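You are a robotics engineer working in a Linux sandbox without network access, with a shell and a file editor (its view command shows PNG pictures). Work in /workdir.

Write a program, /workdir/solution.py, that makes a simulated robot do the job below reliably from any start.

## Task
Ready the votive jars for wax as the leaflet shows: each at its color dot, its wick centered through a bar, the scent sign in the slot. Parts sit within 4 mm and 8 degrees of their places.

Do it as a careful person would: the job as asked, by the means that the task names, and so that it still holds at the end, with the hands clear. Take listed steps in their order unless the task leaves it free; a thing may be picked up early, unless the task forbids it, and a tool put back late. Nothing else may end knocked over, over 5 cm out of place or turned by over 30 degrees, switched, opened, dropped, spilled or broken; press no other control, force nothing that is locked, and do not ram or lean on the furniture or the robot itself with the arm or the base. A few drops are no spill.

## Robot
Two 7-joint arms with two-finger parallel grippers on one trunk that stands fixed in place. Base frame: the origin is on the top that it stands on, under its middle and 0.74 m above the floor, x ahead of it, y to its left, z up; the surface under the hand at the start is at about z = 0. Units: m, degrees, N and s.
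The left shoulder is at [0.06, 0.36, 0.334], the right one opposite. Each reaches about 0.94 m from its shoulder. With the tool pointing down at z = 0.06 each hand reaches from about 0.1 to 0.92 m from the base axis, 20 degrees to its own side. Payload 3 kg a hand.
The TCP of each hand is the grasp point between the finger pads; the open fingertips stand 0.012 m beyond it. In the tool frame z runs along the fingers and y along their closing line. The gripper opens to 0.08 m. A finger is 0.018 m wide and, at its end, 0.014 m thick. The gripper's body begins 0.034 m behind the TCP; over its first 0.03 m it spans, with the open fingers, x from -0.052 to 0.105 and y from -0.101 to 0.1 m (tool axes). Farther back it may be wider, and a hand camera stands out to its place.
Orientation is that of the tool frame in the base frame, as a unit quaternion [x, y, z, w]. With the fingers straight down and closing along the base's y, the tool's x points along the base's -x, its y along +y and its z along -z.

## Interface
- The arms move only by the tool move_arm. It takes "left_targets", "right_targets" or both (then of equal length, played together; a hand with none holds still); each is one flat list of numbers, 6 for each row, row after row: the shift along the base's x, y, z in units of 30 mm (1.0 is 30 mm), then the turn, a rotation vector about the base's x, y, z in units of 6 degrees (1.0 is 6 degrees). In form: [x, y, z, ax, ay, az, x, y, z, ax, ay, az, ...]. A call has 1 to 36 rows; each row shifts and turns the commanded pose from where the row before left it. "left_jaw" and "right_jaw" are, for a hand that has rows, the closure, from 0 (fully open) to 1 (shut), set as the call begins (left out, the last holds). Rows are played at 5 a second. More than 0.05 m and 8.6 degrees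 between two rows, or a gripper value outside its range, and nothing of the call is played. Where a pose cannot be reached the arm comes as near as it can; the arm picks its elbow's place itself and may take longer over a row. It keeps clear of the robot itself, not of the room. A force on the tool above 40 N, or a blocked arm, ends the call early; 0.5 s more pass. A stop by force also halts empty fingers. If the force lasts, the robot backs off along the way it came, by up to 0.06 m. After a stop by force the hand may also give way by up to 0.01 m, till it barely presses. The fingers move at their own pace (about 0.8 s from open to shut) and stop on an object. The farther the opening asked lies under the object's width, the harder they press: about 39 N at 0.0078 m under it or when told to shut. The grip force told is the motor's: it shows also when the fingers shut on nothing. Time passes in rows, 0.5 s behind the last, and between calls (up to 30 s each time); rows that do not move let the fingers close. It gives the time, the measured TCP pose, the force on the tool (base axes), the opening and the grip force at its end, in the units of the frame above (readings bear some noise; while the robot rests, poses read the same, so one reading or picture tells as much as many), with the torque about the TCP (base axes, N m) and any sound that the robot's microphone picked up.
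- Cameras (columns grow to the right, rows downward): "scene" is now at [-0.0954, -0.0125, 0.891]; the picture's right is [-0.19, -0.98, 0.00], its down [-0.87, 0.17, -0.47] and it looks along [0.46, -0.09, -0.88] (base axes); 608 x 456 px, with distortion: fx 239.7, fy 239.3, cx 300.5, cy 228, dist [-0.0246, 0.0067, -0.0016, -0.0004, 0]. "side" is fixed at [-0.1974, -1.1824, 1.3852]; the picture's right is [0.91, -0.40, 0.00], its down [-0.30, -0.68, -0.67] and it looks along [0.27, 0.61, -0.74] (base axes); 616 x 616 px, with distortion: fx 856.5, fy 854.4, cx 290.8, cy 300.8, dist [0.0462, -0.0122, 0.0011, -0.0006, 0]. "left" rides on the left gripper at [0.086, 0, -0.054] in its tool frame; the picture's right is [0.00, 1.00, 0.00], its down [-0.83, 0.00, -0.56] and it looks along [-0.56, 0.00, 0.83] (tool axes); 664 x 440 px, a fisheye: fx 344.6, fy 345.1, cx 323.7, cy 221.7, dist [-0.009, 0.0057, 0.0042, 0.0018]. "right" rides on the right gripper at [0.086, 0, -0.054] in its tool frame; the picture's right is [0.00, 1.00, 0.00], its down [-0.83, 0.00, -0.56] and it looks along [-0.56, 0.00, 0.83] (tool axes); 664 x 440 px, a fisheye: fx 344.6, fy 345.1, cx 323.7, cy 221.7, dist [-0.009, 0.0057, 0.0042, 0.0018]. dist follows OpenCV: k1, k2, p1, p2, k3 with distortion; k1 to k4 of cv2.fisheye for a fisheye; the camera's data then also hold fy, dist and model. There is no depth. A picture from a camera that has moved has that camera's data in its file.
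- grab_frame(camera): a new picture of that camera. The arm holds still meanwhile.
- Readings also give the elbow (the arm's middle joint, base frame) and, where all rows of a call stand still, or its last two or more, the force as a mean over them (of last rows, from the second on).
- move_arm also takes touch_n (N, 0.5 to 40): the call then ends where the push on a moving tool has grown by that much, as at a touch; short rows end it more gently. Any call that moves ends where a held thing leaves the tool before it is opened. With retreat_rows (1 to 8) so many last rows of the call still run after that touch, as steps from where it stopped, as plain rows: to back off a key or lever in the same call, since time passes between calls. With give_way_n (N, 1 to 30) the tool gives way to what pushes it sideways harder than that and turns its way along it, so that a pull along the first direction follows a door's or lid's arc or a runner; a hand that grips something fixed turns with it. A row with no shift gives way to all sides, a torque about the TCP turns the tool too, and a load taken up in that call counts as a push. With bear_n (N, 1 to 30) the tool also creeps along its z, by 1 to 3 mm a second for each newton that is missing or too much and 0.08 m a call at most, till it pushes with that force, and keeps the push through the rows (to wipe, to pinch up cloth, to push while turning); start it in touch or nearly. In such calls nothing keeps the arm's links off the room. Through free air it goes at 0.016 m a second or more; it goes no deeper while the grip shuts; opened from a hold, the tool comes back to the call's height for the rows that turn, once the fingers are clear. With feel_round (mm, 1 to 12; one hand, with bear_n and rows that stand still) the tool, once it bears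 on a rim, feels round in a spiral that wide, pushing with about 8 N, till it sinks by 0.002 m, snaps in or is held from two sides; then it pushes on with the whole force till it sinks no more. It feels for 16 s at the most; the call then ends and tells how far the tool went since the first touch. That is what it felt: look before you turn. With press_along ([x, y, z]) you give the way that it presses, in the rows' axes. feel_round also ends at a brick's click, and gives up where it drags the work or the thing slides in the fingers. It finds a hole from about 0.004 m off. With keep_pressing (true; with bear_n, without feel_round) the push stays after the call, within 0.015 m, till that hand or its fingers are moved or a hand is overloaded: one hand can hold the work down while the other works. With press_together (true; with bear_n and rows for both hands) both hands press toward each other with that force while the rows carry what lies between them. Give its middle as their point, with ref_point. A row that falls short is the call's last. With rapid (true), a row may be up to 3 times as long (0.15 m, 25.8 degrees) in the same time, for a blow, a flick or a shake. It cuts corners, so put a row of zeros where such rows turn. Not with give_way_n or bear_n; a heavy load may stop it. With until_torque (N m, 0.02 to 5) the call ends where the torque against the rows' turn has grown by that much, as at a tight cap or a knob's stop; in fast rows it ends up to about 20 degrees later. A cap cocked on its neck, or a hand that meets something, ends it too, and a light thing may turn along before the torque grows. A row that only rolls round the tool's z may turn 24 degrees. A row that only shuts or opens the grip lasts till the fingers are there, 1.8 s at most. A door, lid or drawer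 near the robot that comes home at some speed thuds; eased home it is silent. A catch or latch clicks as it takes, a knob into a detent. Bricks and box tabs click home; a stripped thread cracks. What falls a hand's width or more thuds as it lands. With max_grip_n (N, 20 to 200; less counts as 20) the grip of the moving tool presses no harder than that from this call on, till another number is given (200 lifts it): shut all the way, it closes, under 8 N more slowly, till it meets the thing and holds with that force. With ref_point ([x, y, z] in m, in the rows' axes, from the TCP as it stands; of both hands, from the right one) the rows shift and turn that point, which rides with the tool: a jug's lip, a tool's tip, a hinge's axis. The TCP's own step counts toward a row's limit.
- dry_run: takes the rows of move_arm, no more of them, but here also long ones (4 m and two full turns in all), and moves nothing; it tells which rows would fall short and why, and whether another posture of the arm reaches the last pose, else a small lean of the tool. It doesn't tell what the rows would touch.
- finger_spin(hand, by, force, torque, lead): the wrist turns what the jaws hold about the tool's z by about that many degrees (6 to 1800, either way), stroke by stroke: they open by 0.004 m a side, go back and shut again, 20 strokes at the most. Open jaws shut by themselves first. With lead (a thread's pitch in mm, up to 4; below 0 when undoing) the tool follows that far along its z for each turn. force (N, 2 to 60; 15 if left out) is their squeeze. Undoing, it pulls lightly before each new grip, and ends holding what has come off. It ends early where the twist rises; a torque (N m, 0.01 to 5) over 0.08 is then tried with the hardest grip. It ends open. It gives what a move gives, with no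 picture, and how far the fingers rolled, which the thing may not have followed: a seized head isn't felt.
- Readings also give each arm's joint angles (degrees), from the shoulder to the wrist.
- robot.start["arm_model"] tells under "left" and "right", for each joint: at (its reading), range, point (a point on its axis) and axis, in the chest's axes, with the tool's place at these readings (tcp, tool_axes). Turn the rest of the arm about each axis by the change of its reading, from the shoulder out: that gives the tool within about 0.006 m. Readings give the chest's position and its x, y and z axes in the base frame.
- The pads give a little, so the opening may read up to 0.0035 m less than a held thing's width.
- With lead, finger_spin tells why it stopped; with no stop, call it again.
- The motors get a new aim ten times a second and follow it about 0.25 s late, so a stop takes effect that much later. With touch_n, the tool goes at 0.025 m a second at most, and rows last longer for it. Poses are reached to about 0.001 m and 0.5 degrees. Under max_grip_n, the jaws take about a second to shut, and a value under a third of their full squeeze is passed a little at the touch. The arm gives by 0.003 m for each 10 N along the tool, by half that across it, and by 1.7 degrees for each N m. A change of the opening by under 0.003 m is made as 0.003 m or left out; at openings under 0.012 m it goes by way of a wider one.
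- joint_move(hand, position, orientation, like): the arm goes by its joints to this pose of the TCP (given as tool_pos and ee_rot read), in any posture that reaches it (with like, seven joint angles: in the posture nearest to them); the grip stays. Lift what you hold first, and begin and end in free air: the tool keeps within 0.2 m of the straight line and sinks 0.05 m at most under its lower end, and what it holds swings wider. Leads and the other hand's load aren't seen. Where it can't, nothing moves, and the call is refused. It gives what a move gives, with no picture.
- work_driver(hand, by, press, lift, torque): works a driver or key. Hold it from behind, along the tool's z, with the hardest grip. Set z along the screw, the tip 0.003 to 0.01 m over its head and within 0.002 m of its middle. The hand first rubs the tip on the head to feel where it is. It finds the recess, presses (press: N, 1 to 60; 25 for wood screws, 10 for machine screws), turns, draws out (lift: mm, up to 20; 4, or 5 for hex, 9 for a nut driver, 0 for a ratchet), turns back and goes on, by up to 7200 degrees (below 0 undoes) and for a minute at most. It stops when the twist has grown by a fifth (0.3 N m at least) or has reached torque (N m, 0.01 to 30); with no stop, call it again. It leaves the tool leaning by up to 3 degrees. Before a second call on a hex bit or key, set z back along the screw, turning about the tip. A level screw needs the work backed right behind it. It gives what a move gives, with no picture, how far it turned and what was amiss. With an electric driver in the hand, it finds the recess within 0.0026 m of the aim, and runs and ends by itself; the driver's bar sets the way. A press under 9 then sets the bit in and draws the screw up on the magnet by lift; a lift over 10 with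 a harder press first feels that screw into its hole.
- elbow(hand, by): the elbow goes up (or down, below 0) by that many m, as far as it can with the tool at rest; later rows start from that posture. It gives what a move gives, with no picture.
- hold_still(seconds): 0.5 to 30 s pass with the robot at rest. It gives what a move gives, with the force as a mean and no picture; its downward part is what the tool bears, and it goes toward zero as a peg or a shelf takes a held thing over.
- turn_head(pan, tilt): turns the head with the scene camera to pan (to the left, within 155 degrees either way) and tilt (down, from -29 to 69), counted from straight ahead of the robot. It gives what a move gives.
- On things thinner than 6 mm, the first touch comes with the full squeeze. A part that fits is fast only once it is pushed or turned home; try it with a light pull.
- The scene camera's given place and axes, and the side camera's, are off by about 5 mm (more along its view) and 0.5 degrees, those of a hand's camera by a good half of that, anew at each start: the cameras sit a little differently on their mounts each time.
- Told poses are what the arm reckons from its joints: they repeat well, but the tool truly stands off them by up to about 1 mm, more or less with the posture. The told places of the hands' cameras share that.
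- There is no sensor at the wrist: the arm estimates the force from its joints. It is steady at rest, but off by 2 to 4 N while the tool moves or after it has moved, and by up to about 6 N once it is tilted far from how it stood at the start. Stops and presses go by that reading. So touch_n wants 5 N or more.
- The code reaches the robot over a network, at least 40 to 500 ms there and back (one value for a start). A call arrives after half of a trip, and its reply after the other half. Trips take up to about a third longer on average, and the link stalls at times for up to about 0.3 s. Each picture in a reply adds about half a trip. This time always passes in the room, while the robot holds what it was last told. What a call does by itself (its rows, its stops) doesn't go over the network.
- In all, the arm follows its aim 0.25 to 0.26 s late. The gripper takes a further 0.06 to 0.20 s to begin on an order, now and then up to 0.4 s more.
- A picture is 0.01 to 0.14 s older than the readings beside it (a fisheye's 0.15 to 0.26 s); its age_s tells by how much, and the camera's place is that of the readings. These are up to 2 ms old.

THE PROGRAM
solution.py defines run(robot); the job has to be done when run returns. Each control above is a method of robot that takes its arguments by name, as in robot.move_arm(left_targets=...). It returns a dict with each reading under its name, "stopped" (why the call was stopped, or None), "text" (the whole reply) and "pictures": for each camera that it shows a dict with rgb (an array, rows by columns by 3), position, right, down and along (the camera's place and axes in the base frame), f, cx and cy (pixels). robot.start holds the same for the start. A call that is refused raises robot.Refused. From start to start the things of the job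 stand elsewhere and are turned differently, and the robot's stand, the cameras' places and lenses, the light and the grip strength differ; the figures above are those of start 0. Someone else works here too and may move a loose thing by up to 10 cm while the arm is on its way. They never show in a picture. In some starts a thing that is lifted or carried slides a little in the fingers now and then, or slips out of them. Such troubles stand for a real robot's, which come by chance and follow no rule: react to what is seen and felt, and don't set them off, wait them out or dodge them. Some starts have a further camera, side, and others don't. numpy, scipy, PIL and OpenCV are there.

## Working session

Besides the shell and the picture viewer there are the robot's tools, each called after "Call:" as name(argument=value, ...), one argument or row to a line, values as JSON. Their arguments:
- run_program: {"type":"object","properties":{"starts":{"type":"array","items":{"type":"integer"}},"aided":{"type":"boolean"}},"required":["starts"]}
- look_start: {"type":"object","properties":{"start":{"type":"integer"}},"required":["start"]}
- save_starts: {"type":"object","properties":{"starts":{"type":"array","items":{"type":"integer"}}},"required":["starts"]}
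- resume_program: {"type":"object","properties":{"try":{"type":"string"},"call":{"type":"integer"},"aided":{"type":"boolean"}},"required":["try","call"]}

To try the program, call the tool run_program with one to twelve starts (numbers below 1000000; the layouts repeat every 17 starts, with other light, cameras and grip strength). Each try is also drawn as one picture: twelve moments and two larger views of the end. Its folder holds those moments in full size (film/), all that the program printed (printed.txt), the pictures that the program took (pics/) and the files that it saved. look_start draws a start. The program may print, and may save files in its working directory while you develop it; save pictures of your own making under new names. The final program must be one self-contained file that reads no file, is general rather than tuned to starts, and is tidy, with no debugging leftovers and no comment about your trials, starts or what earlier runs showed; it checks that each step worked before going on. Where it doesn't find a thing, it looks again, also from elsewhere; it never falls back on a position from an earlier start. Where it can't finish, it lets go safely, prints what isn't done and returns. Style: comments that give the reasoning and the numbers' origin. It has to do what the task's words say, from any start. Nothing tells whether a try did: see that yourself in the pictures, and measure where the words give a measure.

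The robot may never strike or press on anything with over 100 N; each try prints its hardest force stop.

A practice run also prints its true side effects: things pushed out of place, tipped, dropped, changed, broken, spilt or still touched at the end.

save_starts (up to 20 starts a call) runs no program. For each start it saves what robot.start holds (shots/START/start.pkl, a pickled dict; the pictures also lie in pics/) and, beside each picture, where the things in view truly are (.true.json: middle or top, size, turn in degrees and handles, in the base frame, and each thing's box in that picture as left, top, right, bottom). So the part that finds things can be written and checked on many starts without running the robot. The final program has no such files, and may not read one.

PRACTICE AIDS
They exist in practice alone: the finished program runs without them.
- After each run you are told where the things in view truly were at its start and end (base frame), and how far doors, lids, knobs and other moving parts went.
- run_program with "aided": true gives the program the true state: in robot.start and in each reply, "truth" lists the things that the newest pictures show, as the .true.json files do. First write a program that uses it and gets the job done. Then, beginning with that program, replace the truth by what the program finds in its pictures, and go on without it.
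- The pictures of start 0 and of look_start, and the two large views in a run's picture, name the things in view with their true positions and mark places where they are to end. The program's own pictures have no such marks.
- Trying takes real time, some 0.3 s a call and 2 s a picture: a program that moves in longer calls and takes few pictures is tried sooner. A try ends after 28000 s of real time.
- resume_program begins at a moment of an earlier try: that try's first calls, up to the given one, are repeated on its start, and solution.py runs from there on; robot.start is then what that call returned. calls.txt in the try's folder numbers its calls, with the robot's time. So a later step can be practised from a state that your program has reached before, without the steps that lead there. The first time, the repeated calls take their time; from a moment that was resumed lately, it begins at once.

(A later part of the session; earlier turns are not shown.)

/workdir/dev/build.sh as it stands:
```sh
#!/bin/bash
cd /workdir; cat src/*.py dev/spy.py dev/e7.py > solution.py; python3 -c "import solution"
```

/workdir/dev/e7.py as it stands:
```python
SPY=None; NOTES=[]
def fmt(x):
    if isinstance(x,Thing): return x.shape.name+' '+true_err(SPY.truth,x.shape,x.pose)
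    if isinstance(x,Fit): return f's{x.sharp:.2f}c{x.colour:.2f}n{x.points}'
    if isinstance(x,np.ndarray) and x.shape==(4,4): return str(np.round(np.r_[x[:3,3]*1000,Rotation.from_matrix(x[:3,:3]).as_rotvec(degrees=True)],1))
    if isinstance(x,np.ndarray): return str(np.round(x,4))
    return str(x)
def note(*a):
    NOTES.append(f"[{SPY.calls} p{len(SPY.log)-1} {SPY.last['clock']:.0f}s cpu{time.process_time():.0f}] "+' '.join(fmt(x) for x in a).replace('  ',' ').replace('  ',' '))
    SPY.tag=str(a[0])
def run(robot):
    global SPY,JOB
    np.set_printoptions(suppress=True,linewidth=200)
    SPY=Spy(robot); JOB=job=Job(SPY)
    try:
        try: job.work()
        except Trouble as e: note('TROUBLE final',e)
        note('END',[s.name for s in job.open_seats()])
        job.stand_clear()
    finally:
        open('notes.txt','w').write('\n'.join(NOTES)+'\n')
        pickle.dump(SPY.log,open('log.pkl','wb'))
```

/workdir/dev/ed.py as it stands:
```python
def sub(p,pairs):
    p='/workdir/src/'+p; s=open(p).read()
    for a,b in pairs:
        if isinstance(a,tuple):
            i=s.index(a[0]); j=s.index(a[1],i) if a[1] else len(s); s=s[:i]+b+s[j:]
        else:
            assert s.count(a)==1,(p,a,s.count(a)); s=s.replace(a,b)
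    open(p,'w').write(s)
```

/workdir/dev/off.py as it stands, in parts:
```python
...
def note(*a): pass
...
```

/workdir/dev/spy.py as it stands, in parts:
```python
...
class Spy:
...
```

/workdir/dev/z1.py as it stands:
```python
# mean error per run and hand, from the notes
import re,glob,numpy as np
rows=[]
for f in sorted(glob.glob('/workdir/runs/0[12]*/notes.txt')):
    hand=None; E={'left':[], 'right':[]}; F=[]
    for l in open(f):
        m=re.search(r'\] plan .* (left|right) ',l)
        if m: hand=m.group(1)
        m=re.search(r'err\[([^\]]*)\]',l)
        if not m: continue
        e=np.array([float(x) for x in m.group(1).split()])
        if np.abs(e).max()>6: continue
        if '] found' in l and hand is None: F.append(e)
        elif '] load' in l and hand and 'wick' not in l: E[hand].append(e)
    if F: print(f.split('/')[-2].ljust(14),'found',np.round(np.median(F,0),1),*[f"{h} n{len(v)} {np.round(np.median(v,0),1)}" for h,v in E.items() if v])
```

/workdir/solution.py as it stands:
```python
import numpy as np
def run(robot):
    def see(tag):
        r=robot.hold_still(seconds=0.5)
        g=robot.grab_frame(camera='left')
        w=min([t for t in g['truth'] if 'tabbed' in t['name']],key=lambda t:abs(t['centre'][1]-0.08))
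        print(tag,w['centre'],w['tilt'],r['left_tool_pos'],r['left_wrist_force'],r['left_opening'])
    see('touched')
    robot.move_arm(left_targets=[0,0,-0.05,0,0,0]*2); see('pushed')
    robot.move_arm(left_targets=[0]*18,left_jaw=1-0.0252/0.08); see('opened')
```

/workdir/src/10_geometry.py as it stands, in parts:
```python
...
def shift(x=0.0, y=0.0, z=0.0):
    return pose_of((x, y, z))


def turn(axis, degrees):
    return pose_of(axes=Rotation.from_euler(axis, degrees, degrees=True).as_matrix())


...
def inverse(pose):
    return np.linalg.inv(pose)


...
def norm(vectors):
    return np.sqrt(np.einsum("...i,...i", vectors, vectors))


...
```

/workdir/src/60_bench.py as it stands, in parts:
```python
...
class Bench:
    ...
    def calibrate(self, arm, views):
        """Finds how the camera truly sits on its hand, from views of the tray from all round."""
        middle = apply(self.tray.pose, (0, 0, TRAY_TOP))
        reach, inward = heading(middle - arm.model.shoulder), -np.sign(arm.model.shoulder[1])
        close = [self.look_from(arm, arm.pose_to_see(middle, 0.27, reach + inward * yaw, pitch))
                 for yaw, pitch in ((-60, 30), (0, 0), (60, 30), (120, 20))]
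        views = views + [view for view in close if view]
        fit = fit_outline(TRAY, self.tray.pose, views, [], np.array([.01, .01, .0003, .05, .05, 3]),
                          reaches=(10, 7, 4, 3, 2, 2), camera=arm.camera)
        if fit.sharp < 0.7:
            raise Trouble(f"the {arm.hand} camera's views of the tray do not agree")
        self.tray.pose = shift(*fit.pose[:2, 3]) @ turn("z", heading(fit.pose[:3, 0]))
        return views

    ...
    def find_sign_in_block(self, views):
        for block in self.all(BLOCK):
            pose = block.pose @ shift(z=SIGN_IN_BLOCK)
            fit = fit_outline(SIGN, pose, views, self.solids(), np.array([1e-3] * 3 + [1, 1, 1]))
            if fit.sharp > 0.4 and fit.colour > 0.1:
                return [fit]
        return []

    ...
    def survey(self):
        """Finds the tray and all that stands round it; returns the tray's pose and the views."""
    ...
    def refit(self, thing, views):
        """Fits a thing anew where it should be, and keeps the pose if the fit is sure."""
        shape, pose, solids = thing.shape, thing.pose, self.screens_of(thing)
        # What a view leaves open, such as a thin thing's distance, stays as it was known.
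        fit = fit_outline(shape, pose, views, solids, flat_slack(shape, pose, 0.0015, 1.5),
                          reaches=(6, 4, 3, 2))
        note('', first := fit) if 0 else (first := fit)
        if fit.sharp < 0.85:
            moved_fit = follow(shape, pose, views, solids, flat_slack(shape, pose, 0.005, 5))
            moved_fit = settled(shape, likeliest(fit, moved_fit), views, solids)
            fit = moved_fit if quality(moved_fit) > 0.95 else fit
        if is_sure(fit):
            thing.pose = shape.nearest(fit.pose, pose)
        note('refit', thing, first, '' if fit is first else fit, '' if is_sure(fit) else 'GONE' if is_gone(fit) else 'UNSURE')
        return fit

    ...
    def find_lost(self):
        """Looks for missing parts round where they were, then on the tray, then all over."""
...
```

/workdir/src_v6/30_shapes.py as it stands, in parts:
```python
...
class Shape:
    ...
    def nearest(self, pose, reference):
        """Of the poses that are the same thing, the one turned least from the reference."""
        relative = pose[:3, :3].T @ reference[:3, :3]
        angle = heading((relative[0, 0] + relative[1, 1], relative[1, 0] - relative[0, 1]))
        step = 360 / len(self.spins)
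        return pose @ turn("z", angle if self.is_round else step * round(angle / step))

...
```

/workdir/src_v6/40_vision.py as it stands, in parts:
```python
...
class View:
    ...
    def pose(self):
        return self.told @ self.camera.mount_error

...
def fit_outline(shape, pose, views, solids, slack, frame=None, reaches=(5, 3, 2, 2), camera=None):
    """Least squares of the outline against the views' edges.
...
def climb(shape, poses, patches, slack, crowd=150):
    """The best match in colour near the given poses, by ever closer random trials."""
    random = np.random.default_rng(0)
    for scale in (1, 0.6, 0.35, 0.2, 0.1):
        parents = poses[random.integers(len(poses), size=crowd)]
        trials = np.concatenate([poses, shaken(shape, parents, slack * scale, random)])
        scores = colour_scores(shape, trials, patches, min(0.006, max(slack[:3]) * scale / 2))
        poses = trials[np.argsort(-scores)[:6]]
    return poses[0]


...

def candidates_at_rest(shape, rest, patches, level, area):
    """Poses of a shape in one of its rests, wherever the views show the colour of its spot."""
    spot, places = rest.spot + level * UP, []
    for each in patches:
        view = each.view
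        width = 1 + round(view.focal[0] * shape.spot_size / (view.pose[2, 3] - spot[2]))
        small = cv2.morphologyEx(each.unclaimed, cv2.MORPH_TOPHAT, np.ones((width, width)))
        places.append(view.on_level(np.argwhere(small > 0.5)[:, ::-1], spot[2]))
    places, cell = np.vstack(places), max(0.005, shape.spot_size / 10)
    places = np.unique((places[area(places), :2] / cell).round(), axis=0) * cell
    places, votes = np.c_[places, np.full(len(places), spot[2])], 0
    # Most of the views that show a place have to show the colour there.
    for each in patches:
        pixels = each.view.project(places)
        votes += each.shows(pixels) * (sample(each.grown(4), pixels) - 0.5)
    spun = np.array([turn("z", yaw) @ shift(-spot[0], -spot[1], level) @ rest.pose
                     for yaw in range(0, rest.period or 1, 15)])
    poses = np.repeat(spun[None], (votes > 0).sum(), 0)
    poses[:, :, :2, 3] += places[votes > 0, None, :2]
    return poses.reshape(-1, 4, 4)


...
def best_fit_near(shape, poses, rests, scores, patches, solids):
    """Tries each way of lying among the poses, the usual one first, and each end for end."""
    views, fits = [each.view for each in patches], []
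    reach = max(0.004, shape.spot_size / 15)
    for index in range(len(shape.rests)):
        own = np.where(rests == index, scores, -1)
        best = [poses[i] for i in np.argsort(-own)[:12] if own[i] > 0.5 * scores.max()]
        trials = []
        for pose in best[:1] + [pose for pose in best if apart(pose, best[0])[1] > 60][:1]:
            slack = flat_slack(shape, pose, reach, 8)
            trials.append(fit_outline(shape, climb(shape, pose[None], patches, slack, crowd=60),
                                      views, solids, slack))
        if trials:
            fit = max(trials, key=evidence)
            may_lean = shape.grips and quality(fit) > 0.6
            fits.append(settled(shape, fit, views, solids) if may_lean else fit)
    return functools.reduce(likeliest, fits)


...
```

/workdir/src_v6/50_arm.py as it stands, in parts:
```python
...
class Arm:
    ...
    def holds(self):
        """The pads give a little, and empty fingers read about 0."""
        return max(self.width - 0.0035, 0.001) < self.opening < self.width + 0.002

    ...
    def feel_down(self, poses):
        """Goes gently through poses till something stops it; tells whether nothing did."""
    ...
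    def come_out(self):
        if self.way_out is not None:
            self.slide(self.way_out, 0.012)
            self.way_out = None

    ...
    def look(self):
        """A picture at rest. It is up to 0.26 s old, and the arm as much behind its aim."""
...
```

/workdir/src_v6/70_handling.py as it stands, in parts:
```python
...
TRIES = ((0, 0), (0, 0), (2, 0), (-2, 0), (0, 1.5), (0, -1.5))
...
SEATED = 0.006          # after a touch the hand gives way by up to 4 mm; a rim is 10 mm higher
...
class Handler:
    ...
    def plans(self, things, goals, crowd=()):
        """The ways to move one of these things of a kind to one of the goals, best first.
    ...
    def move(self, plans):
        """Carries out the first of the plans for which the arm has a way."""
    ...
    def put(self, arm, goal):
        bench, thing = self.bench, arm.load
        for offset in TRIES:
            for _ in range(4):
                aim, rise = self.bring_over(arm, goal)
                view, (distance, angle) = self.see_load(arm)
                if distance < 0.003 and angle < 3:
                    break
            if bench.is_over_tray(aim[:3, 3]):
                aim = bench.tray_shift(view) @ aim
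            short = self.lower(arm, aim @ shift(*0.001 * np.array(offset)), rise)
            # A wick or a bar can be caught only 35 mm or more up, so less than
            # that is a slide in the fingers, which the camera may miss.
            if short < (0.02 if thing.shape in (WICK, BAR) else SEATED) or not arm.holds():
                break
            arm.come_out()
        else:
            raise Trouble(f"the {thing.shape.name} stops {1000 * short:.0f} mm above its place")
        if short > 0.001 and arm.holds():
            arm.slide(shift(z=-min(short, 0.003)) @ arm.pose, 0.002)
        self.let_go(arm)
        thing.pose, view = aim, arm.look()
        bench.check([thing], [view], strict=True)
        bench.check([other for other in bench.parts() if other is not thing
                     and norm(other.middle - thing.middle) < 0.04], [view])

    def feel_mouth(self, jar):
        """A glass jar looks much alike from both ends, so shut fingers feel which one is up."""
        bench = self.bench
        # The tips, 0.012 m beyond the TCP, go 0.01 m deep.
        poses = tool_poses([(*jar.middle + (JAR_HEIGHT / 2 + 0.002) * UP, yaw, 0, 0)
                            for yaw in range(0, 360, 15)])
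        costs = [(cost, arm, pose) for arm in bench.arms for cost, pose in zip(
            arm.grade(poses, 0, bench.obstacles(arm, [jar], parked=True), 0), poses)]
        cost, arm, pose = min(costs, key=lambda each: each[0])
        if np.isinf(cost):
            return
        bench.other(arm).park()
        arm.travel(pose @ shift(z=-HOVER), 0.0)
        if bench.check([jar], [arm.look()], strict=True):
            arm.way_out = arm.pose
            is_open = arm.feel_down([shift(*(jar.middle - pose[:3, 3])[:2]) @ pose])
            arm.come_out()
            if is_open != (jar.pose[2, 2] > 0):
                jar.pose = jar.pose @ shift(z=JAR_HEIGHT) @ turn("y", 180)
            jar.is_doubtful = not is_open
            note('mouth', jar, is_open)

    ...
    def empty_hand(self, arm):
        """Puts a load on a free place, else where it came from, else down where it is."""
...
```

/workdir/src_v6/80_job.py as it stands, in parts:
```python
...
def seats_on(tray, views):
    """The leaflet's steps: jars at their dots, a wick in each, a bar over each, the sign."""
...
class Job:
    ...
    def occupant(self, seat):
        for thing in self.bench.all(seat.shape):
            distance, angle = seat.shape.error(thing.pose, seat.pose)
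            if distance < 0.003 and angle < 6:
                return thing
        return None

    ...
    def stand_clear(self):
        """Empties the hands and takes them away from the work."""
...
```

```bash
cd /workdir/dev; cat e9.py; python3 - <<'E'
from ed import sub
sub('40_vision.py',[
('''    random = np.random.default_rng(0)
    for scale in (1, 0.6, 0.35, 0.2, 0.1):''','''    # Colour doesn't tell a millimetre, so what is known that well is left as it is.
    random, slack = np.random.default_rng(0), slack * (slack > 0.001)
    for scale in (1, 0.6, 0.35, 0.2, 0.1):'''),
('''def candidates_at_rest(''','''def at_height_of(pose, fit):
    """A top's height is known better than it is seen: small changes would only add up."""
    rise = (fit.pose - pose)[2, 3]
    return fit._replace(pose=shift(z=-rise) @ fit.pose) if abs(rise) < 0.002 else fit


def candidates_at_rest('''),
('''            fit = max(trials, key=evidence)
''','''            fit = at_height_of(best[0], max(trials, key=evidence))
''')])
sub('60_bench.py',[
('''        fit = fit_outline(TRAY, self.tray.pose, views, [], np.array([.01, .01, .0003, .05, .05, 3]),
''','''        # The tray's known height keeps the camera's distance from trading against it.
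        fit = fit_outline(TRAY, self.tray.pose, views, [], np.array([.01, .01, 1e-5, .05, .05, 3]),
'''),
('''                return [fit]
        return []''','''                return [at_height_of(pose, fit)]
        return []'''),
('''            thing.pose = shape.nearest(fit.pose, pose)
''','''            thing.pose = shape.nearest(at_height_of(pose, fit).pose, pose)
''')])
sub('70_handling.py',[
('''        for offset in TRIES:
''','''        for count, offset in enumerate(TRIES):
'''),
(('            # A wick or a bar can be caught only','            arm.come_out()\n        else:'),
'''            # A wick or a bar can be caught only 35 mm or more up, so less than
            # that is a slide in the fingers, which the camera may miss.
            is_down = short < (0.02 if thing.shape in (WICK, BAR) else SEATED)
            if is_down and thing.shape is WICK and short > 0.002 and not count:
                # Its tab is then farther along the line of sight, and may have missed the
                # well in the jar's floor. Let go on that well's rim, the wick would tip.
                arm.grip = inverse(arm.pose) @ shift(z=0.001 - short) @ arm.pose @ arm.grip
                note('rehang', short)
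            elif is_down or not arm.holds():
                break
'''),
('''            is_open = arm.feel_down([shift(*(jar.middle - pose[:3, 3])[:2]) @ pose])
''','''            arm.feel_down([shift(*(jar.middle - pose[:3, 3])[:2]) @ pose])
            is_open = (arm.pose - pose)[2, 3] < 0.005
'''),
("        # The tips, 0.012 m beyond the TCP, go 0.01 m deep.\n","        # The tips, 0.012 m beyond the TCP, are sent 0.01 m deep; half of that shows a mouth.\n")])
E
```

```text
RES=[]; CFG={}
_way=way_into_slot
def way_into_slot(end,lean):
    T=_way(end,CFG['lean'])
    return T
_lower=Handler.lower
def lower(self,arm,aim,rise):
    CFG['tries']+=1
    if arm.load.shape is SIGN and self.bench.is_over_tray(aim[:3,3]):
        g=shift(*inverse(arm.grip)[:3,3]); arm.grip=arm.grip@g@CFG['err']@inverse(g); CFG['err']=np.eye(4)
    return _lower(self,arm,aim,rise)
Handler.lower=lower
_feel=Arm.feel_down
def feel(self,poses):
    CFG['dips']+=len(poses)==3; return _feel(self,poses)
Arm.feel_down=feel
def run(robot):
    global SPY,JOB
    np.set_printoptions(suppress=True,linewidth=200)
    SPY=Spy(robot); JOB=job=Job(SPY); b=job.bench; h=job.handler
    rng=np.random.default_rng(int(abs(robot.start['left_tool_pos'][0])*1e4))
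    try:
        job.seats=seats_on(*b.survey()); seat=job.seats[-1]
        for k in range(24):
            if k%2==0: e=rng.normal(size=3)*(0.0010,0.7,0.9)
            CFG.update(lean=(4,7,4,10)[k%4],swing=k%2,err=shift(e[0])@turn('z',e[1])@turn('y',e[2]),tries=0,dips=0)
            if k and T and T[0]['tilt']>3: b.check(b.all(SIGN),b.views_of(b.all(SIGN)[0],3),strict=True)
            if b.lost: b.find_lost()
            sign=b.all(SIGN)[0]
            P=h.plans([sign],[seat.pose]); P=[p for p in P if abs((inverse(sign.pose)@p.pick)[0,3])>0.02] or P
            try: h.move(P)
            except Trouble as t:
                note('TROUBLE',t)
                for a in b.arms:
                    if a.load: h.empty_hand(a)
            T=[t for t in SPY.truth if 'scent sign' in t['name']]
            note('RES',k,'lean',CFG['lean'],'swing',CFG['swing'],e*(1000,1,1),'tries',CFG['tries'],'dips',CFG['dips'],'tilt',T and T[0]['tilt'],T and T[0]['centre'][2],P[0].arm.hand)
        job.stand_clear()
    finally:
        open('notes.txt','w').write('\n'.join(NOTES)+'\n')
```

```bash
cd /workdir/dev; cat > e10.py <<'E'

CFG={}
_take=Handler.take
def take(self,plan):
    ok=_take(self,plan)
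    if ok and plan.thing.shape is WICK:
        a=plan.arm; a.grip=inverse(a.pose)@shift(z=CFG['z'])@a.pose@turn('y',CFG['r'])@a.grip
    return ok
Handler.take=take
_lower=Handler.lower
def lower(self,arm,aim,rise):
    s=_lower(self,arm,aim,rise)
    if arm.load.shape is WICK:
        arm.look(); T=min([t for t in SPY.truth if 'tabbed' in t['name']],key=lambda t:norm(aim[:3,3]-t['centre']))
        CFG['log'].append((round(float(s)*1000,1),T['centre'][2],T['tilt']))
    return s
Handler.lower=lower
def run(robot):
    global SPY,JOB
    np.set_printoptions(suppress=True,linewidth=200)
    SPY=Spy(robot); JOB=job=Job(SPY); b=job.bench; h=job.handler
    rng=np.random.default_rng(int(abs(robot.start['left_tool_pos'][0])*1e4))
    try:
        job.seats=seats_on(*b.survey()); js,ws=job.seats[1],job.seats[4]
        while not job.occupant(js):
            if b.lost: b.find_lost()
            h.move(h.plans(b.all(js.shape),[js.pose]))
        for k in range(20):
            CFG.update(z=(0.003,0.005,0.007,0.01)[k%4],r=round(rng.normal()*1.5,1),log=[])
            if b.lost: b.find_lost()
            w=min(b.all(WICK),key=lambda t:norm(t.middle-ws.pose[:3,3]))
            try: h.move(h.plans([w],[ws.pose]))
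            except Trouble as t:
                note('TROUBLE',t)
                for a in b.arms:
                    if a.load: h.empty_hand(a)
            T=min([t for t in SPY.truth if 'tabbed' in t['name']],key=lambda t:norm(ws.pose[:3,3]-t['centre']))
            note('RES',k,CFG['z'],CFG['r'],CFG['log'],'end',T['centre'],T['tilt'])
        job.stand_clear()
    finally:
        open('notes.txt','w').write('\n'.join(NOTES)+'\n')
E
cd ..; cat src/*.py dev/spy.py dev/e7.py dev/e10.py > solution.py; python3 -c "import solution"
```

```text
(no output)
```

Call:
run_program(
  starts=[56,50],
  aided=true,
)

```text
start 56: the program ran to its end; ended at 1093 s after 799 calls; force stops 0; side effects: none; picture: runs/030_start56/film.png
truly, at the start (base frame, m): amber votive jar middle [0.295, 0.233, 0.031], turned 83.0 degrees; tabbed wick middle [0.186, -0.185, 0.045], turned -123.0 degrees; wick bar middle [0.373, -0.229, 0.007], turned -19.0 degrees; green votive jar middle [0.428, 0.224, 0.031], turned 39.0 degrees; tabbed wick middle [0.248, -0.253, 0.045], turned -62.0 degrees; wick bar middle [0.336, -0.282, 0.007], turned -1.0 degrees; blue votive jar middle [0.105, 0.237, 0.031], turned -134.0 degrees; tabbed wick middle [0.123, -0.241, 0.045], turned -63.0 degrees; wick bar middle [0.345, -0.382, 0.007], turned -170.0 degrees; scent sign middle [0.45, -0.324, 0.038], turned -81.0 degrees; scent oil tin middle [0.699, -0.52, 0.055], turned 0.0 degrees; leaflet middle [0.591, -0.086, 0.133], turned -91.0 degrees; sign block middle [0.45, -0.324, 0.013], turned -81.0 degrees
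truly, at the end (base frame, m): amber votive jar middle [0.295, 0.233, 0.031], turned 83.0 degrees; tabbed wick middle [0.35, -0.019, 0.063], turned -128.0 degrees; wick bar middle [0.373, -0.229, 0.007], turned -19.0 degrees; green votive jar middle [0.35, -0.02, 0.041], turned 40.0 degrees; tabbed wick middle [0.248, -0.253, 0.045], turned -62.0 degrees; wick bar middle [0.336, -0.282, 0.007], turned -1.0 degrees; blue votive jar middle [0.105, 0.237, 0.031], turned -134.0 degrees; tabbed wick middle [0.123, -0.241, 0.045], turned -63.0 degrees; wick bar middle [0.345, -0.382, 0.007], turned -170.0 degrees; scent sign middle [0.45, -0.324, 0.038], turned -81.0 degrees

start 50: the program ran to its end; ended at 1287 s after 806 calls; force stops 0; side effects: none; picture: runs/030_start50/film.png
truly, at the start (base frame, m): amber votive jar middle [0.231, 0.1, 0.031], turned 168.0 degrees; tabbed wick middle [0.142, -0.209, 0.045], turned -113.0 degrees; wick bar middle [0.457, -0.302, 0.007], turned 37.0 degrees; green votive jar middle [0.324, 0.308, 0.031], turned 121.0 degrees; tabbed wick middle [0.372, -0.321, 0.045], turned -79.0 degrees; wick bar middle [0.396, -0.401, 0.007], turned 24.0 degrees; blue votive jar middle [0.134, 0.193, 0.031], turned -36.0 degrees; tabbed wick middle [0.168, -0.283, 0.045], turned -109.0 degrees; wick bar middle [0.342, -0.494, 0.007], turned 54.0 degrees; scent sign middle [0.554, -0.206, 0.038], turned -107.0 degrees; leaflet middle [0.59, 0.084, 0.133], turned -84.0 degrees; sign block middle [0.554, -0.206, 0.013], turned -107.0 degrees; scent oil tin middle [0.699, -0.57, 0.055], turned 0.0 degrees
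truly, at the end (base frame, m): amber votive jar middle [0.231, 0.1, 0.031], turned 168.0 degrees; tabbed wick middle [0.349, -0.071, 0.063], turned -83.0 degrees; wick bar middle [0.457, -0.302, 0.007], turned 37.0 degrees; green votive jar middle [0.349, -0.071, 0.041], turned 120.0 degrees; tabbed wick middle [0.372, -0.321, 0.045], turned -79.0 degrees; wick bar middle [0.396, -0.401, 0.007], turned 24.0 degrees; blue votive jar middle [0.134, 0.193, 0.031], turned -36.0 degrees; tabbed wick middle [0.168, -0.283, 0.045], turned -109.0 degrees; wick bar middle [0.342, -0.494, 0.007], turned 54.0 degrees; scent sign middle [0.554, -0.206, 0.038], turned -107.0 degrees
```

```bash
cd /workdir; grep -h "RES\|TROUBLE\|mouth" runs/030*/notes.txt | sed 's/^\[[^]]*\] //' | cut -c1-170; python3 dev/z1.py | tail -1; grep -h found runs/030*/notes.txt | cut -c1-100 | head -30
```

```text
RES 0 0.003 0.3 [(-0.5, 0.063, 1)] end [0.349, -0.07, 0.063] 0
RES 1 0.005 0.4 [(1.1, 0.063, 1)] end [0.348, -0.071, 0.063] 0
RES 2 0.007 -2.3 [(5.9, 0.063, 0), (0.7, 0.063, 1)] end [0.348, -0.07, 0.063] 0
RES 3 0.01 1.0 [(12.8, 0.065, 5), (-0.7, 0.063, 0)] end [0.348, -0.07, 0.063] 0
RES 4 0.003 1.6 [(1.5, 0.063, 1)] end [0.348, -0.071, 0.063] 0
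RES 5 0.005 1.3 [(1.3, 0.063, 1)] end [0.348, -0.071, 0.063] 0
RES 6 0.007 -2.2 [(1.5, 0.063, 1)] end [0.349, -0.071, 0.063] 0
RES 7 0.01 1.7 [(12.4, 0.066, 1), (-1.6, 0.063, 0)] end [0.348, -0.069, 0.063] 0
RES 8 0.003 -2.0 [(0.7, 0.063, 1)] end [0.349, -0.071, 0.063] 0
RES 9 0.005 1.5 [(4.4, 0.063, 2), (1.4, 0.064, 3)] end [0.348, -0.07, 0.063] 0
RES 10 0.007 0.5 [(2.7, 0.063, 1), (0.8, 0.063, 1)] end [0.348, -0.07, 0.063] 0
RES 11 0.01 2.7 [(13.4, 0.066, 2), (0.1, 0.063, 1)] end [0.348, -0.07, 0.063] 0
RES 12 0.003 -0.2 [(2.7, 0.063, 1), (1.3, 0.063, 1)] end [0.348, -0.071, 0.063] 0
RES 13 0.005 0.5 [(4.8, 0.063, 0), (0.7, 0.063, 1)] end [0.348, -0.07, 0.063] 0
RES 14 0.007 -2.4 [(1.6, 0.063, 1)] end [0.348, -0.07, 0.063] 0
RES 15 0.01 -0.8 [(11.5, 0.065, 4), (-0.5, 0.063, 1)] end [0.348, -0.069, 0.063] 0
RES 16 0.003 1.0 [(3.9, 0.063, 3), (0.4, 0.063, 1)] end [0.347, -0.071, 0.063] 0
RES 17 0.005 -1.3 [(5.1, 0.063, 3), (0.2, 0.063, 2)] end [0.348, -0.07, 0.063] 0
RES 18 0.007 -0.4 [(6.8, 0.063, 2), (0.9, 0.063, 3)] end [0.348, -0.07, 0.063] 0
RES 19 0.01 -2.9 [(1.3, 0.063, 1)] end [0.349, -0.071, 0.063] 0
RES 0 0.003 -2.0 [(-0.2, 0.063, 1)] end [0.349, -0.019, 0.063] 0
RES 1 0.005 -0.3 [(1.8, 0.063, 1)] end [0.351, -0.02, 0.063] 0
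RES 2 0.007 -2.1 [(1.6, 0.063, 1)] end [0.35, -0.019, 0.063] 0
RES 3 0.01 -0.1 [(5.8, 0.063, 0), (1.1, 0.063, 1)] end [0.35, -0.019, 0.063] 0
RES 4 0.003 -0.3 [(2.6, 0.063, 1), (0.9, 0.063, 1)] end [0.35, -0.019, 0.063] 0
RES 5 0.005 -0.2 [(0.9, 0.063, 1)] end [0.35, -0.019, 0.063] 0
RES 6 0.007 0.8 [(6.9, 0.063, 0), (1.0, 0.063, 1)] end [0.349, -0.019, 0.063] 0
RES 7 0.01 0.1 [(9.8, 0.063, 3), (0.6, 0.063, 1)] end [0.35, -0.019, 0.063] 0
RES 8 0.003 -0.2 [(3.5, 0.063, 1), (1.0, 0.063, 1)] end [0.351, -0.019, 0.063] 0
RES 9 0.005 2.0 [(0.7, 0.063, 2)] end [0.35, -0.019, 0.063] 0
RES 10 0.007 0.1 [(6.4, 0.063, 1), (0.9, 0.063, 2)] end [0.35, -0.019, 0.063] 0
RES 11 0.01 3.6 [(6.3, 0.063, 1), (1.1, 0.063, 0)] end [0.35, -0.02, 0.063] 0
RES 12 0.003 1.2 [(3.9, 0.063, 3), (0.6, 0.063, 1)] end [0.35, -0.019, 0.063] 0
RES 13 0.005 -0.3 [(5.3, 0.063, 3), (0.6, 0.064, 4)] end [0.35, -0.019, 0.063] 0
RES 14 0.007 -0.5 [(1.6, 0.063, 1)] end [0.35, -0.019, 0.063] 0
RES 15 0.01 -0.8 [(5.2, 0.063, 1), (1.1, 0.063, 0)] end [0.35, -0.019, 0.063] 0
RES 16 0.003 -0.7 [(2.7, 0.063, 1), (1.7, 0.063, 2)] end [0.35, -0.019, 0.063] 0
RES 17 0.005 1.4 [(1.8, 0.063, 2)] end [0.35, -0.019, 0.063] 0
RES 18 0.007 -2.3 [(3.8, 0.063, 0), (0.5, 0.063, 1)] end [0.35, -0.019, 0.063] 0
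RES 19 0.01 -2.6 [(5.8, 0.063, 1), (1.1, 0.063, 1)] end [0.35, -0.019, 0.063] 0
028_start57    found [ 0.1 -0.1  2. ] left n10 [-0.3 -0.7  0.6] right n20 [0.2 0.  2.9]
[72 p15 105s cpu9] found amber jar err[-1.8 0.3 -0. ] t0/0 s0.82c0.75n632
[72 p15 105s cpu10] found green jar err[-1.5 0.9 -0. ] t0/0 s0.84c0.76n460
[72 p15 105s cpu11] found blue jar err[-1.3 0.2 -0. ] t0/0 s0.93c0.81n488
[72 p15 105s cpu14] found sign block err[-0.5 -0.4 -0. ] y0.0 t0/0 s0.82c0.66n276
[72 p15 105s cpu14] found sign err[-0.6 0. -0. ] y0.0 t0/0 s0.97c0.76n189
[72 p15 105s cpu30] found bar err[-0.9 -0.4 -0. ] y0.3 t0/0 s0.83c0.74n264
[72 p15 105s cpu30] found bar err[-1. -0.7 -0. ] y-0.3 t0/0 s0.87c0.69n253
[72 p15 105s cpu30] found bar err[-1.1 -0.7 -0. ] y-0.1 t0/0 s0.89c0.71n216
[72 p15 105s cpu36] found wick err[-1.1 -0.9 -0. ] t0/0 s0.97c0.77n204
[72 p15 105s cpu36] found wick err[-1.2 -0.5 -0. ] t0/0 s0.97c0.73n156
[72 p15 105s cpu36] found wick err[-1. -1.2 -0. ] t0/0 s0.91c0.51n168
[68 p14 83s cpu8] found amber jar err[ 0.8 1.2 -0. ] t0/0 s0.79c0.67n500
[68 p14 83s cpu9] found green jar err[ 0.8 1. -0. ] t0/0 s0.80c0.79n536
[68 p14 83s cpu10] found blue jar err[ 0.8 0.1 -0. ] t0/0 s0.83c0.85n457
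[68 p14 83s cpu12] found sign block err[ 1.2 -0.3 -0. ] y0.4 t0/0 s0.83c0.65n229
[68 p14 83s cpu12] found sign err[ 1.2 -0.5 -0. ] y0.5 t0/0 s0.95c0.78n181
[68 p14 83s cpu25] found bar err[ 1.5 0.6 -0. ] y-0.6 t0/0 s0.92c0.67n255
[68 p14 83s cpu25] found bar err[ 0.9 0.8 -0. ] y0.7 t0/0 s0.87c0.71n264
[68 p14 83s cpu25] found bar err[ 1.5 -0. -0. ] y0.0 t0/0 s0.77c0.72n288
[68 p14 83s cpu29] found wick err[ 1.1 -0.3 -0. ] t0/0 s0.97c0.74n215
[68 p14 83s cpu29] found wick err[ 0.7 -0.1 -0. ] t0/0 s0.96c0.77n206
[68 p14 83s cpu29] found wick err[ 0.8 0.1 -0. ] t0/0 s0.91c0.73n195
```

```bash
cd /workdir; cp -r src src_v7; dev/build.sh
```

```text
(no output)
```

Call:
run_program(
  starts=[57,58,59,60,61,62,63,64],
  aided=true,
)

```text
start 57: the program ran to its end; ended at 578 s after 346 calls; force stops 0; side effects: none; picture: runs/031_start57/film.png
truly, at the start (base frame, m): amber votive jar middle [0.363, 0.299, 0.031], turned 146.0 degrees; tabbed wick middle [0.256, -0.092, 0.045], turned -107.0 degrees; wick bar middle [0.335, -0.117, 0.007], turned -1.0 degrees; green votive jar middle [0.533, 0.392, 0.031], turned 81.0 degrees; tabbed wick middle [0.179, -0.175, 0.045], turned -54.0 degrees; wick bar middle [0.356, -0.174, 0.007], turned 146.0 degrees; blue votive jar middle [0.363, 0.402, 0.031], turned 100.0 degrees; tabbed wick middle [0.311, -0.278, 0.045], turned -62.0 degrees; wick bar middle [0.419, -0.268, 0.007], turned 79.0 degrees; scent sign middle [0.462, -0.134, 0.038], turned -83.0 degrees; sign block middle [0.462, -0.134, 0.013], turned -83.0 degrees; leaflet middle [0.612, 0.113, 0.133], turned -87.0 degrees; scent oil tin middle [0.699, -0.42, 0.055], turned 0.0 degrees; soy wax box middle [0.689, 0.58, 0.07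], turned -84.0 degrees
truly, at the end (base frame, m): amber votive jar middle [0.349, 0.179, 0.041], turned 176.0 degrees; tabbed wick middle [0.35, 0.08, 0.063], turned -108.0 degrees; wick bar middle [0.35, 0.18, 0.075], turned -180.0 degrees; green votive jar middle [0.349, 0.08, 0.041], turned 5.0 degrees; tabbed wick middle [0.349, -0.02, 0.063], turned -52.0 degrees; wick bar middle [0.349, -0.02, 0.075], turned -180.0 degrees; blue votive jar middle [0.35, -0.02, 0.041], turned 69.0 degrees; tabbed wick middle [0.35, 0.18, 0.063], turned -64.0 degrees; wick bar middle [0.349, 0.08, 0.075], turned 180.0 degrees; scent sign middle [0.408, 0.08, 0.04], turned -90.0 degrees

start 58: the program ran to its end; ended at 858 s after 478 calls; force stops 0; side effects: none; picture: runs/031_start58/film.png
truly, at the start (base frame, m): amber votive jar middle [0.407, 0.286, 0.031], turned -69.0 degrees; tabbed wick middle [0.255, -0.138, 0.045], turned -104.0 degrees; wick bar middle [0.56, -0.079, 0.007], turned 162.0 degrees; green votive jar middle [0.391, 0.379, 0.031], turned -75.0 degrees; tabbed wick middle [0.309, -0.256, 0.045], turned -107.0 degrees; wick bar middle [0.326, -0.19, 0.007], turned 35.0 degrees; blue votive jar middle [0.237, 0.267, 0.031], turned -86.0 degrees; tabbed wick middle [0.142, -0.186, 0.045], turned -86.0 degrees; wick bar middle [0.401, -0.297, 0.007], turned -25.0 degrees; scent sign middle [0.496, -0.206, 0.038], turned -63.0 degrees; leaflet middle [0.624, 0.21, 0.133], turned -79.0 degrees; sign block middle [0.496, -0.206, 0.013], turned -63.0 degrees; scent oil tin middle [0.699, -0.42, 0.055], turned 0.0 degrees; soy wax box middle [0.689, 0.58, 0.07], turned -84.0 degrees
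truly, at the end (base frame, m): amber votive jar middle [0.35, 0.18, 0.041], turned 71.0 degrees; tabbed wick middle [0.349, 0.18, 0.063], turned -113.0 degrees; wick bar middle [0.349, -0.021, 0.075], turned 180.0 degrees; green votive jar middle [0.35, 0.08, 0.041], turned -73.0 degrees; tabbed wick middle [0.35, 0.081, 0.063], turned -98.0 degrees; wick bar middle [0.35, 0.18, 0.075], turned -180.0 degrees; blue votive jar middle [0.349, -0.021, 0.041], turned -71.0 degrees; tabbed wick middle [0.348, -0.02, 0.063], turned -95.0 degrees; wick bar middle [0.35, 0.08, 0.075], turned 180.0 degrees; scent sign middle [0.407, 0.081, 0.04], turned -90.0 degrees
Trying again, since the left hand ended 102 mm and 1 degrees off its goal (stopped in row 4 (left hand): the held thing left the tool; the commanded pose is now the measured one).

start 59: the program ran to its end; ended at 600 s after 382 calls; force stops 0; side effects: none; picture: runs/031_start59/film.png
truly, at the start (base frame, m): amber votive jar middle [0.185, 0.2, 0.031], turned -112.0 degrees; tabbed wick middle [0.167, -0.031, 0.045], turned -88.0 degrees; wick bar middle [0.373, -0.142, 0.007], turned 34.0 degrees; green votive jar middle [0.424, 0.366, 0.031], turned 88.0 degrees; tabbed wick middle [0.278, -0.191, 0.045], turned -117.0 degrees; wick bar middle [0.351, -0.211, 0.007], turned -11.0 degrees; blue votive jar middle [0.275, 0.398, 0.031], turned -30.0 degrees; tabbed wick middle [0.189, -0.278, 0.045], turned -67.0 degrees; wick bar middle [0.42, -0.393, 0.007], turned -157.0 degrees; scent sign middle [0.454, -0.223, 0.038], turned -101.0 degrees; sign block middle [0.454, -0.223, 0.013], turned -101.0 degrees; leaflet middle [0.621, 0.009, 0.133], turned -93.0 degrees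; scent oil tin middle [0.699, -0.42, 0.055], turned 0.0 degrees; soy wax box middle [0.689, 0.58, 0.07], turned -84.0 degrees
truly, at the end (base frame, m): amber votive jar middle [0.349, 0.181, 0.041], turned -113.0 degrees; tabbed wick middle [0.35, 0.18, 0.063], turned -88.0 degrees; wick bar middle [0.35, 0.179, 0.075], turned -179.0 degrees; green votive jar middle [0.349, 0.08, 0.041], turned 87.0 degrees; tabbed wick middle [0.35, 0.081, 0.063], turned -115.0 degrees; wick bar middle [0.349, -0.02, 0.075], turned 0.0 degrees; blue votive jar middle [0.349, -0.019, 0.041], turned -30.0 degrees; tabbed wick middle [0.35, -0.019, 0.063], turned -68.0 degrees; wick bar middle [0.35, 0.08, 0.075], turned -180.0 degrees; scent sign middle [0.408, 0.081, 0.04], turned -90.0 degrees

start 60: the program ran to its end; ended at 979 s after 636 calls; force stops 0; side effects: none; picture: runs/031_start60/film.png
truly, at the start (base frame, m): amber votive jar middle [0.203, 0.074, 0.031], turned 65.0 degrees; tabbed wick middle [0.302, -0.242, 0.045], turned -119.0 degrees; wick bar middle [0.249, -0.139, 0.007], turned -110.0 degrees; green votive jar middle [0.347, 0.21, 0.031], turned 129.0 degrees; tabbed wick middle [0.37, -0.226, 0.045], turned -59.0 degrees; wick bar middle [0.322, -0.342, 0.007], turned -36.0 degrees; blue votive jar middle [0.058, 0.194, 0.031], turned 140.0 degrees; tabbed wick middle [0.231, -0.273, 0.045], turned -110.0 degrees; wick bar middle [0.435, -0.427, 0.007], turned 14.0 degrees; scent sign middle [0.53, -0.246, 0.038], turned -65.0 degrees; leaflet middle [0.62, 0.035, 0.133], turned -88.0 degrees; scent oil tin middle [0.699, -0.52, 0.055], turned 0.0 degrees; sign block middle [0.53, -0.246, 0.013], turned -65.0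 degrees
truly, at the end (base frame, m): amber votive jar middle [0.349, 0.081, 0.041], turned 65.0 degrees; tabbed wick middle [0.35, 0.08, 0.063], turned -127.0 degrees; wick bar middle [0.349, 0.08, 0.075], turned 1.0 degrees; green votive jar middle [0.349, -0.021, 0.041], turned 129.0 degrees; tabbed wick middle [0.349, -0.12, 0.063], turned -58.0 degrees; wick bar middle [0.35, -0.121, 0.075], turned 0.0 degrees; blue votive jar middle [0.349, -0.121, 0.041], turned 95.0 degrees; tabbed wick middle [0.349, -0.02, 0.063], turned -112.0 degrees; wick bar middle [0.35, -0.02, 0.075], turned 0.0 degrees; scent sign middle [0.407, -0.021, 0.04], turned -90.0 degrees
Trying again, since the left hand ended 157 mm and 26 degrees off its goal (stopped in row 3 (left hand): the held thing left the tool; the commanded pose is now the measured one).

start 61: the program ran to its end; ended at 726 s after 401 calls; force stops 0; side effects: none; picture: runs/031_start61/film.png
truly, at the start (base frame, m): amber votive jar middle [0.24, 0.4, 0.031], turned 22.0 degrees; tabbed wick middle [0.23, -0.012, 0.045], turned -125.0 degrees; wick bar middle [0.354, 0.008, 0.009], turned 13.0 degrees; green votive jar middle [0.392, 0.569, 0.031], turned -20.0 degrees; tabbed wick middle [0.13, 0.01, 0.045], turned -63.0 degrees; wick bar middle [0.326, -0.054, 0.007], turned -19.0 degrees; blue votive jar middle [0.199, 0.578, 0.031], turned 115.0 degrees; tabbed wick middle [0.241, -0.153, 0.045], turned -61.0 degrees; wick bar middle [0.444, -0.214, 0.007], turned 19.0 degrees; scent sign middle [0.466, -0.095, 0.038], turned -111.0 degrees; leaflet middle [0.573, 0.264, 0.133], turned -99.0 degrees; sign block middle [0.466, -0.095, 0.013], turned -111.0 degrees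; soy wax box middle [0.689, 0.68, 0.07], turned -84.0 degrees; scent oil tin middle [0.699, -0.32, 0.055], turned 0.0 degrees
truly, at the end (base frame, m): amber votive jar middle [0.35, 0.28, 0.041], turned 23.0 degrees; tabbed wick middle [0.35, 0.08, 0.063], turned -127.0 degrees; wick bar middle [0.349, 0.079, 0.075], turned 179.0 degrees; green votive jar middle [0.35, 0.18, 0.041], turned -65.0 degrees; tabbed wick middle [0.349, 0.281, 0.063], turned -98.0 degrees; wick bar middle [0.35, 0.28, 0.075], turned 0.0 degrees; blue votive jar middle [0.349, 0.08, 0.041], turned 40.0 degrees; tabbed wick middle [0.35, 0.181, 0.063], turned -38.0 degrees; wick bar middle [0.35, 0.179, 0.075], turned -180.0 degrees; scent sign middle [0.408, 0.18, 0.04], turned -90.0 degrees
Trying again, since the left hand ended 76 mm and 0 degrees off its goal (stopped in row 11 (left hand): the held thing left the tool; the commanded pose is now the measured one).
Trying again, since the left hand ended 258 mm and 1 degrees off its goal (stopped in row 5 (left hand): the held thing left the tool; the commanded pose is now the measured one).

start 62: the program ran to its end; ended at 600 s after 402 calls; force stops 0; side effects: none; picture: runs/031_start62/film.png
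truly, at the start (base frame, m): amber votive jar middle [0.257, 0.135, 0.031], turned -116.0 degrees; tabbed wick middle [0.24, -0.262, 0.045], turned -62.0 degrees; wick bar middle [0.174, -0.183, 0.007], turned 20.0 degrees; green votive jar middle [0.296, 0.305, 0.031], turned 88.0 degrees; tabbed wick middle [0.308, -0.407, 0.045], turned -104.0 degrees; wick bar middle [0.334, -0.326, 0.007], turned 143.0 degrees; blue votive jar middle [0.096, 0.208, 0.031], turned 112.0 degrees; tabbed wick middle [0.242, -0.341, 0.045], turned -105.0 degrees; wick bar middle [0.261, -0.502, 0.007], turned 154.0 degrees; scent sign middle [0.44, -0.376, 0.038], turned -100.0 degrees; leaflet middle [0.548, -0.042, 0.133], turned -72.0 degrees; sign block middle [0.44, -0.376, 0.013], turned -100.0 degrees; scent oil tin middle [0.649, -0.57, 0.055], turned 0.0 degrees
truly, at the end (base frame, m): amber votive jar middle [0.3, 0.03, 0.041], turned -118.0 degrees; tabbed wick middle [0.3, -0.171, 0.063], turned -53.0 degrees; wick bar middle [0.3, 0.03, 0.075], turned 0.0 degrees; green votive jar middle [0.299, -0.07, 0.041], turned 89.0 degrees; tabbed wick middle [0.299, 0.03, 0.063], turned -103.0 degrees; wick bar middle [0.3, -0.17, 0.075], turned -180.0 degrees; blue votive jar middle [0.3, -0.171, 0.041], turned 127.0 degrees; tabbed wick middle [0.3, -0.071, 0.063], turned -113.0 degrees; wick bar middle [0.3, -0.069, 0.075], turned 180.0 degrees; scent sign middle [0.357, -0.069, 0.04], turned -90.0 degrees
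Trying again, since the right hand ended 363 mm and 20 degrees off its goal (stopped in row 5 (right hand): the held thing left the tool; the commanded pose is now the measured one).

start 63: the program ran to its end; ended at 521 s after 348 calls; force stops 0; side effects: none; picture: runs/031_start63/film.png
truly, at the start (base frame, m): amber votive jar middle [0.285, 0.526, 0.031], turned 2.0 degrees; tabbed wick middle [0.22, 0.068, 0.045], turned -110.0 degrees; wick bar middle [0.332, 0.069, 0.007], turned 5.0 degrees; green votive jar middle [0.375, 0.553, 0.031], turned 69.0 degrees; tabbed wick middle [0.142, 0.057, 0.045], turned -91.0 degrees; wick bar middle [0.351, -0.026, 0.007], turned -24.0 degrees; blue votive jar middle [0.165, 0.523, 0.031], turned 14.0 degrees; tabbed wick middle [0.157, -0.056, 0.045], turned -56.0 degrees; wick bar middle [0.455, -0.061, 0.007], turned 156.0 degrees; scent sign middle [0.54, 0.018, 0.038], turned -105.0 degrees; leaflet middle [0.588, 0.308, 0.133], turned -82.0 degrees; sign block middle [0.54, 0.018, 0.013], turned -105.0 degrees; scent oil tin middle [0.699, -0.22, 0.055], turned 0.0 degrees; soy wax box middle [0.689, 0.78, 0.07], turned -84.0 degrees
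truly, at the end (base frame, m): amber votive jar middle [0.35, 0.38, 0.041], turned 2.0 degrees; tabbed wick middle [0.35, 0.181, 0.063], turned -114.0 degrees; wick bar middle [0.349, 0.38, 0.075], turned -180.0 degrees; green votive jar middle [0.35, 0.28, 0.041], turned 70.0 degrees; tabbed wick middle [0.349, 0.38, 0.063], turned -68.0 degrees; wick bar middle [0.35, 0.28, 0.075], turned 0.0 degrees; blue votive jar middle [0.349, 0.18, 0.041], turned -47.0 degrees; tabbed wick middle [0.349, 0.28, 0.063], turned -14.0 degrees; wick bar middle [0.349, 0.182, 0.075], turned 180.0 degrees; scent sign middle [0.408, 0.279, 0.04], turned -90.0 degrees
Trying again, since the left hand ended 317 mm and 38 degrees off its goal (stopped in row 4 (left hand): the held thing left the tool; the commanded pose is now the measured one).

start 64: the program ran to its end; ended at 538 s after 347 calls; force stops 0; side effects: none; picture: runs/031_start64/film.png
truly, at the start (base frame, m): amber votive jar middle [0.214, 0.151, 0.031], turned -61.0 degrees; tabbed wick middle [0.12, -0.064, 0.045], turned -86.0 degrees; wick bar middle [0.39, -0.198, 0.007], turned 57.0 degrees; green votive jar middle [0.443, 0.223, 0.031], turned -179.0 degrees; tabbed wick middle [0.241, -0.204, 0.045], turned -114.0 degrees; wick bar middle [0.414, -0.315, 0.007], turned 163.0 degrees; blue votive jar middle [0.324, 0.382, 0.031], turned -178.0 degrees; tabbed wick middle [0.271, -0.356, 0.045], turned -79.0 degrees; wick bar middle [0.45, -0.392, 0.007], turned 166.0 degrees; scent sign middle [0.455, -0.194, 0.038], turned -89.0 degrees; leaflet middle [0.608, 0.012, 0.133], turned -96.0 degrees; scent oil tin middle [0.699, -0.47, 0.055], turned 0.0 degrees; sign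 block middle [0.455, -0.194, 0.013], turned -89.0 degrees; soy wax box middle [0.689, 0.53, 0.07], turned -84.0 degrees
truly, at the end (base frame, m): amber votive jar middle [0.35, 0.13, 0.041], turned 14.0 degrees; tabbed wick middle [0.35, 0.03, 0.063], turned -96.0 degrees; wick bar middle [0.35, 0.029, 0.075], turned 180.0 degrees; green votive jar middle [0.349, 0.03, 0.041], turned -180.0 degrees; tabbed wick middle [0.349, -0.069, 0.063], turned -121.0 degrees; wick bar middle [0.35, -0.067, 0.075], turned 0.0 degrees; blue votive jar middle [0.349, -0.07, 0.041], turned 167.0 degrees; tabbed wick middle [0.35, 0.13, 0.063], turned -83.0 degrees; wick bar middle [0.349, 0.13, 0.075], turned -179.0 degrees; scent sign middle [0.407, 0.03, 0.04], turned -90.0 degrees
```

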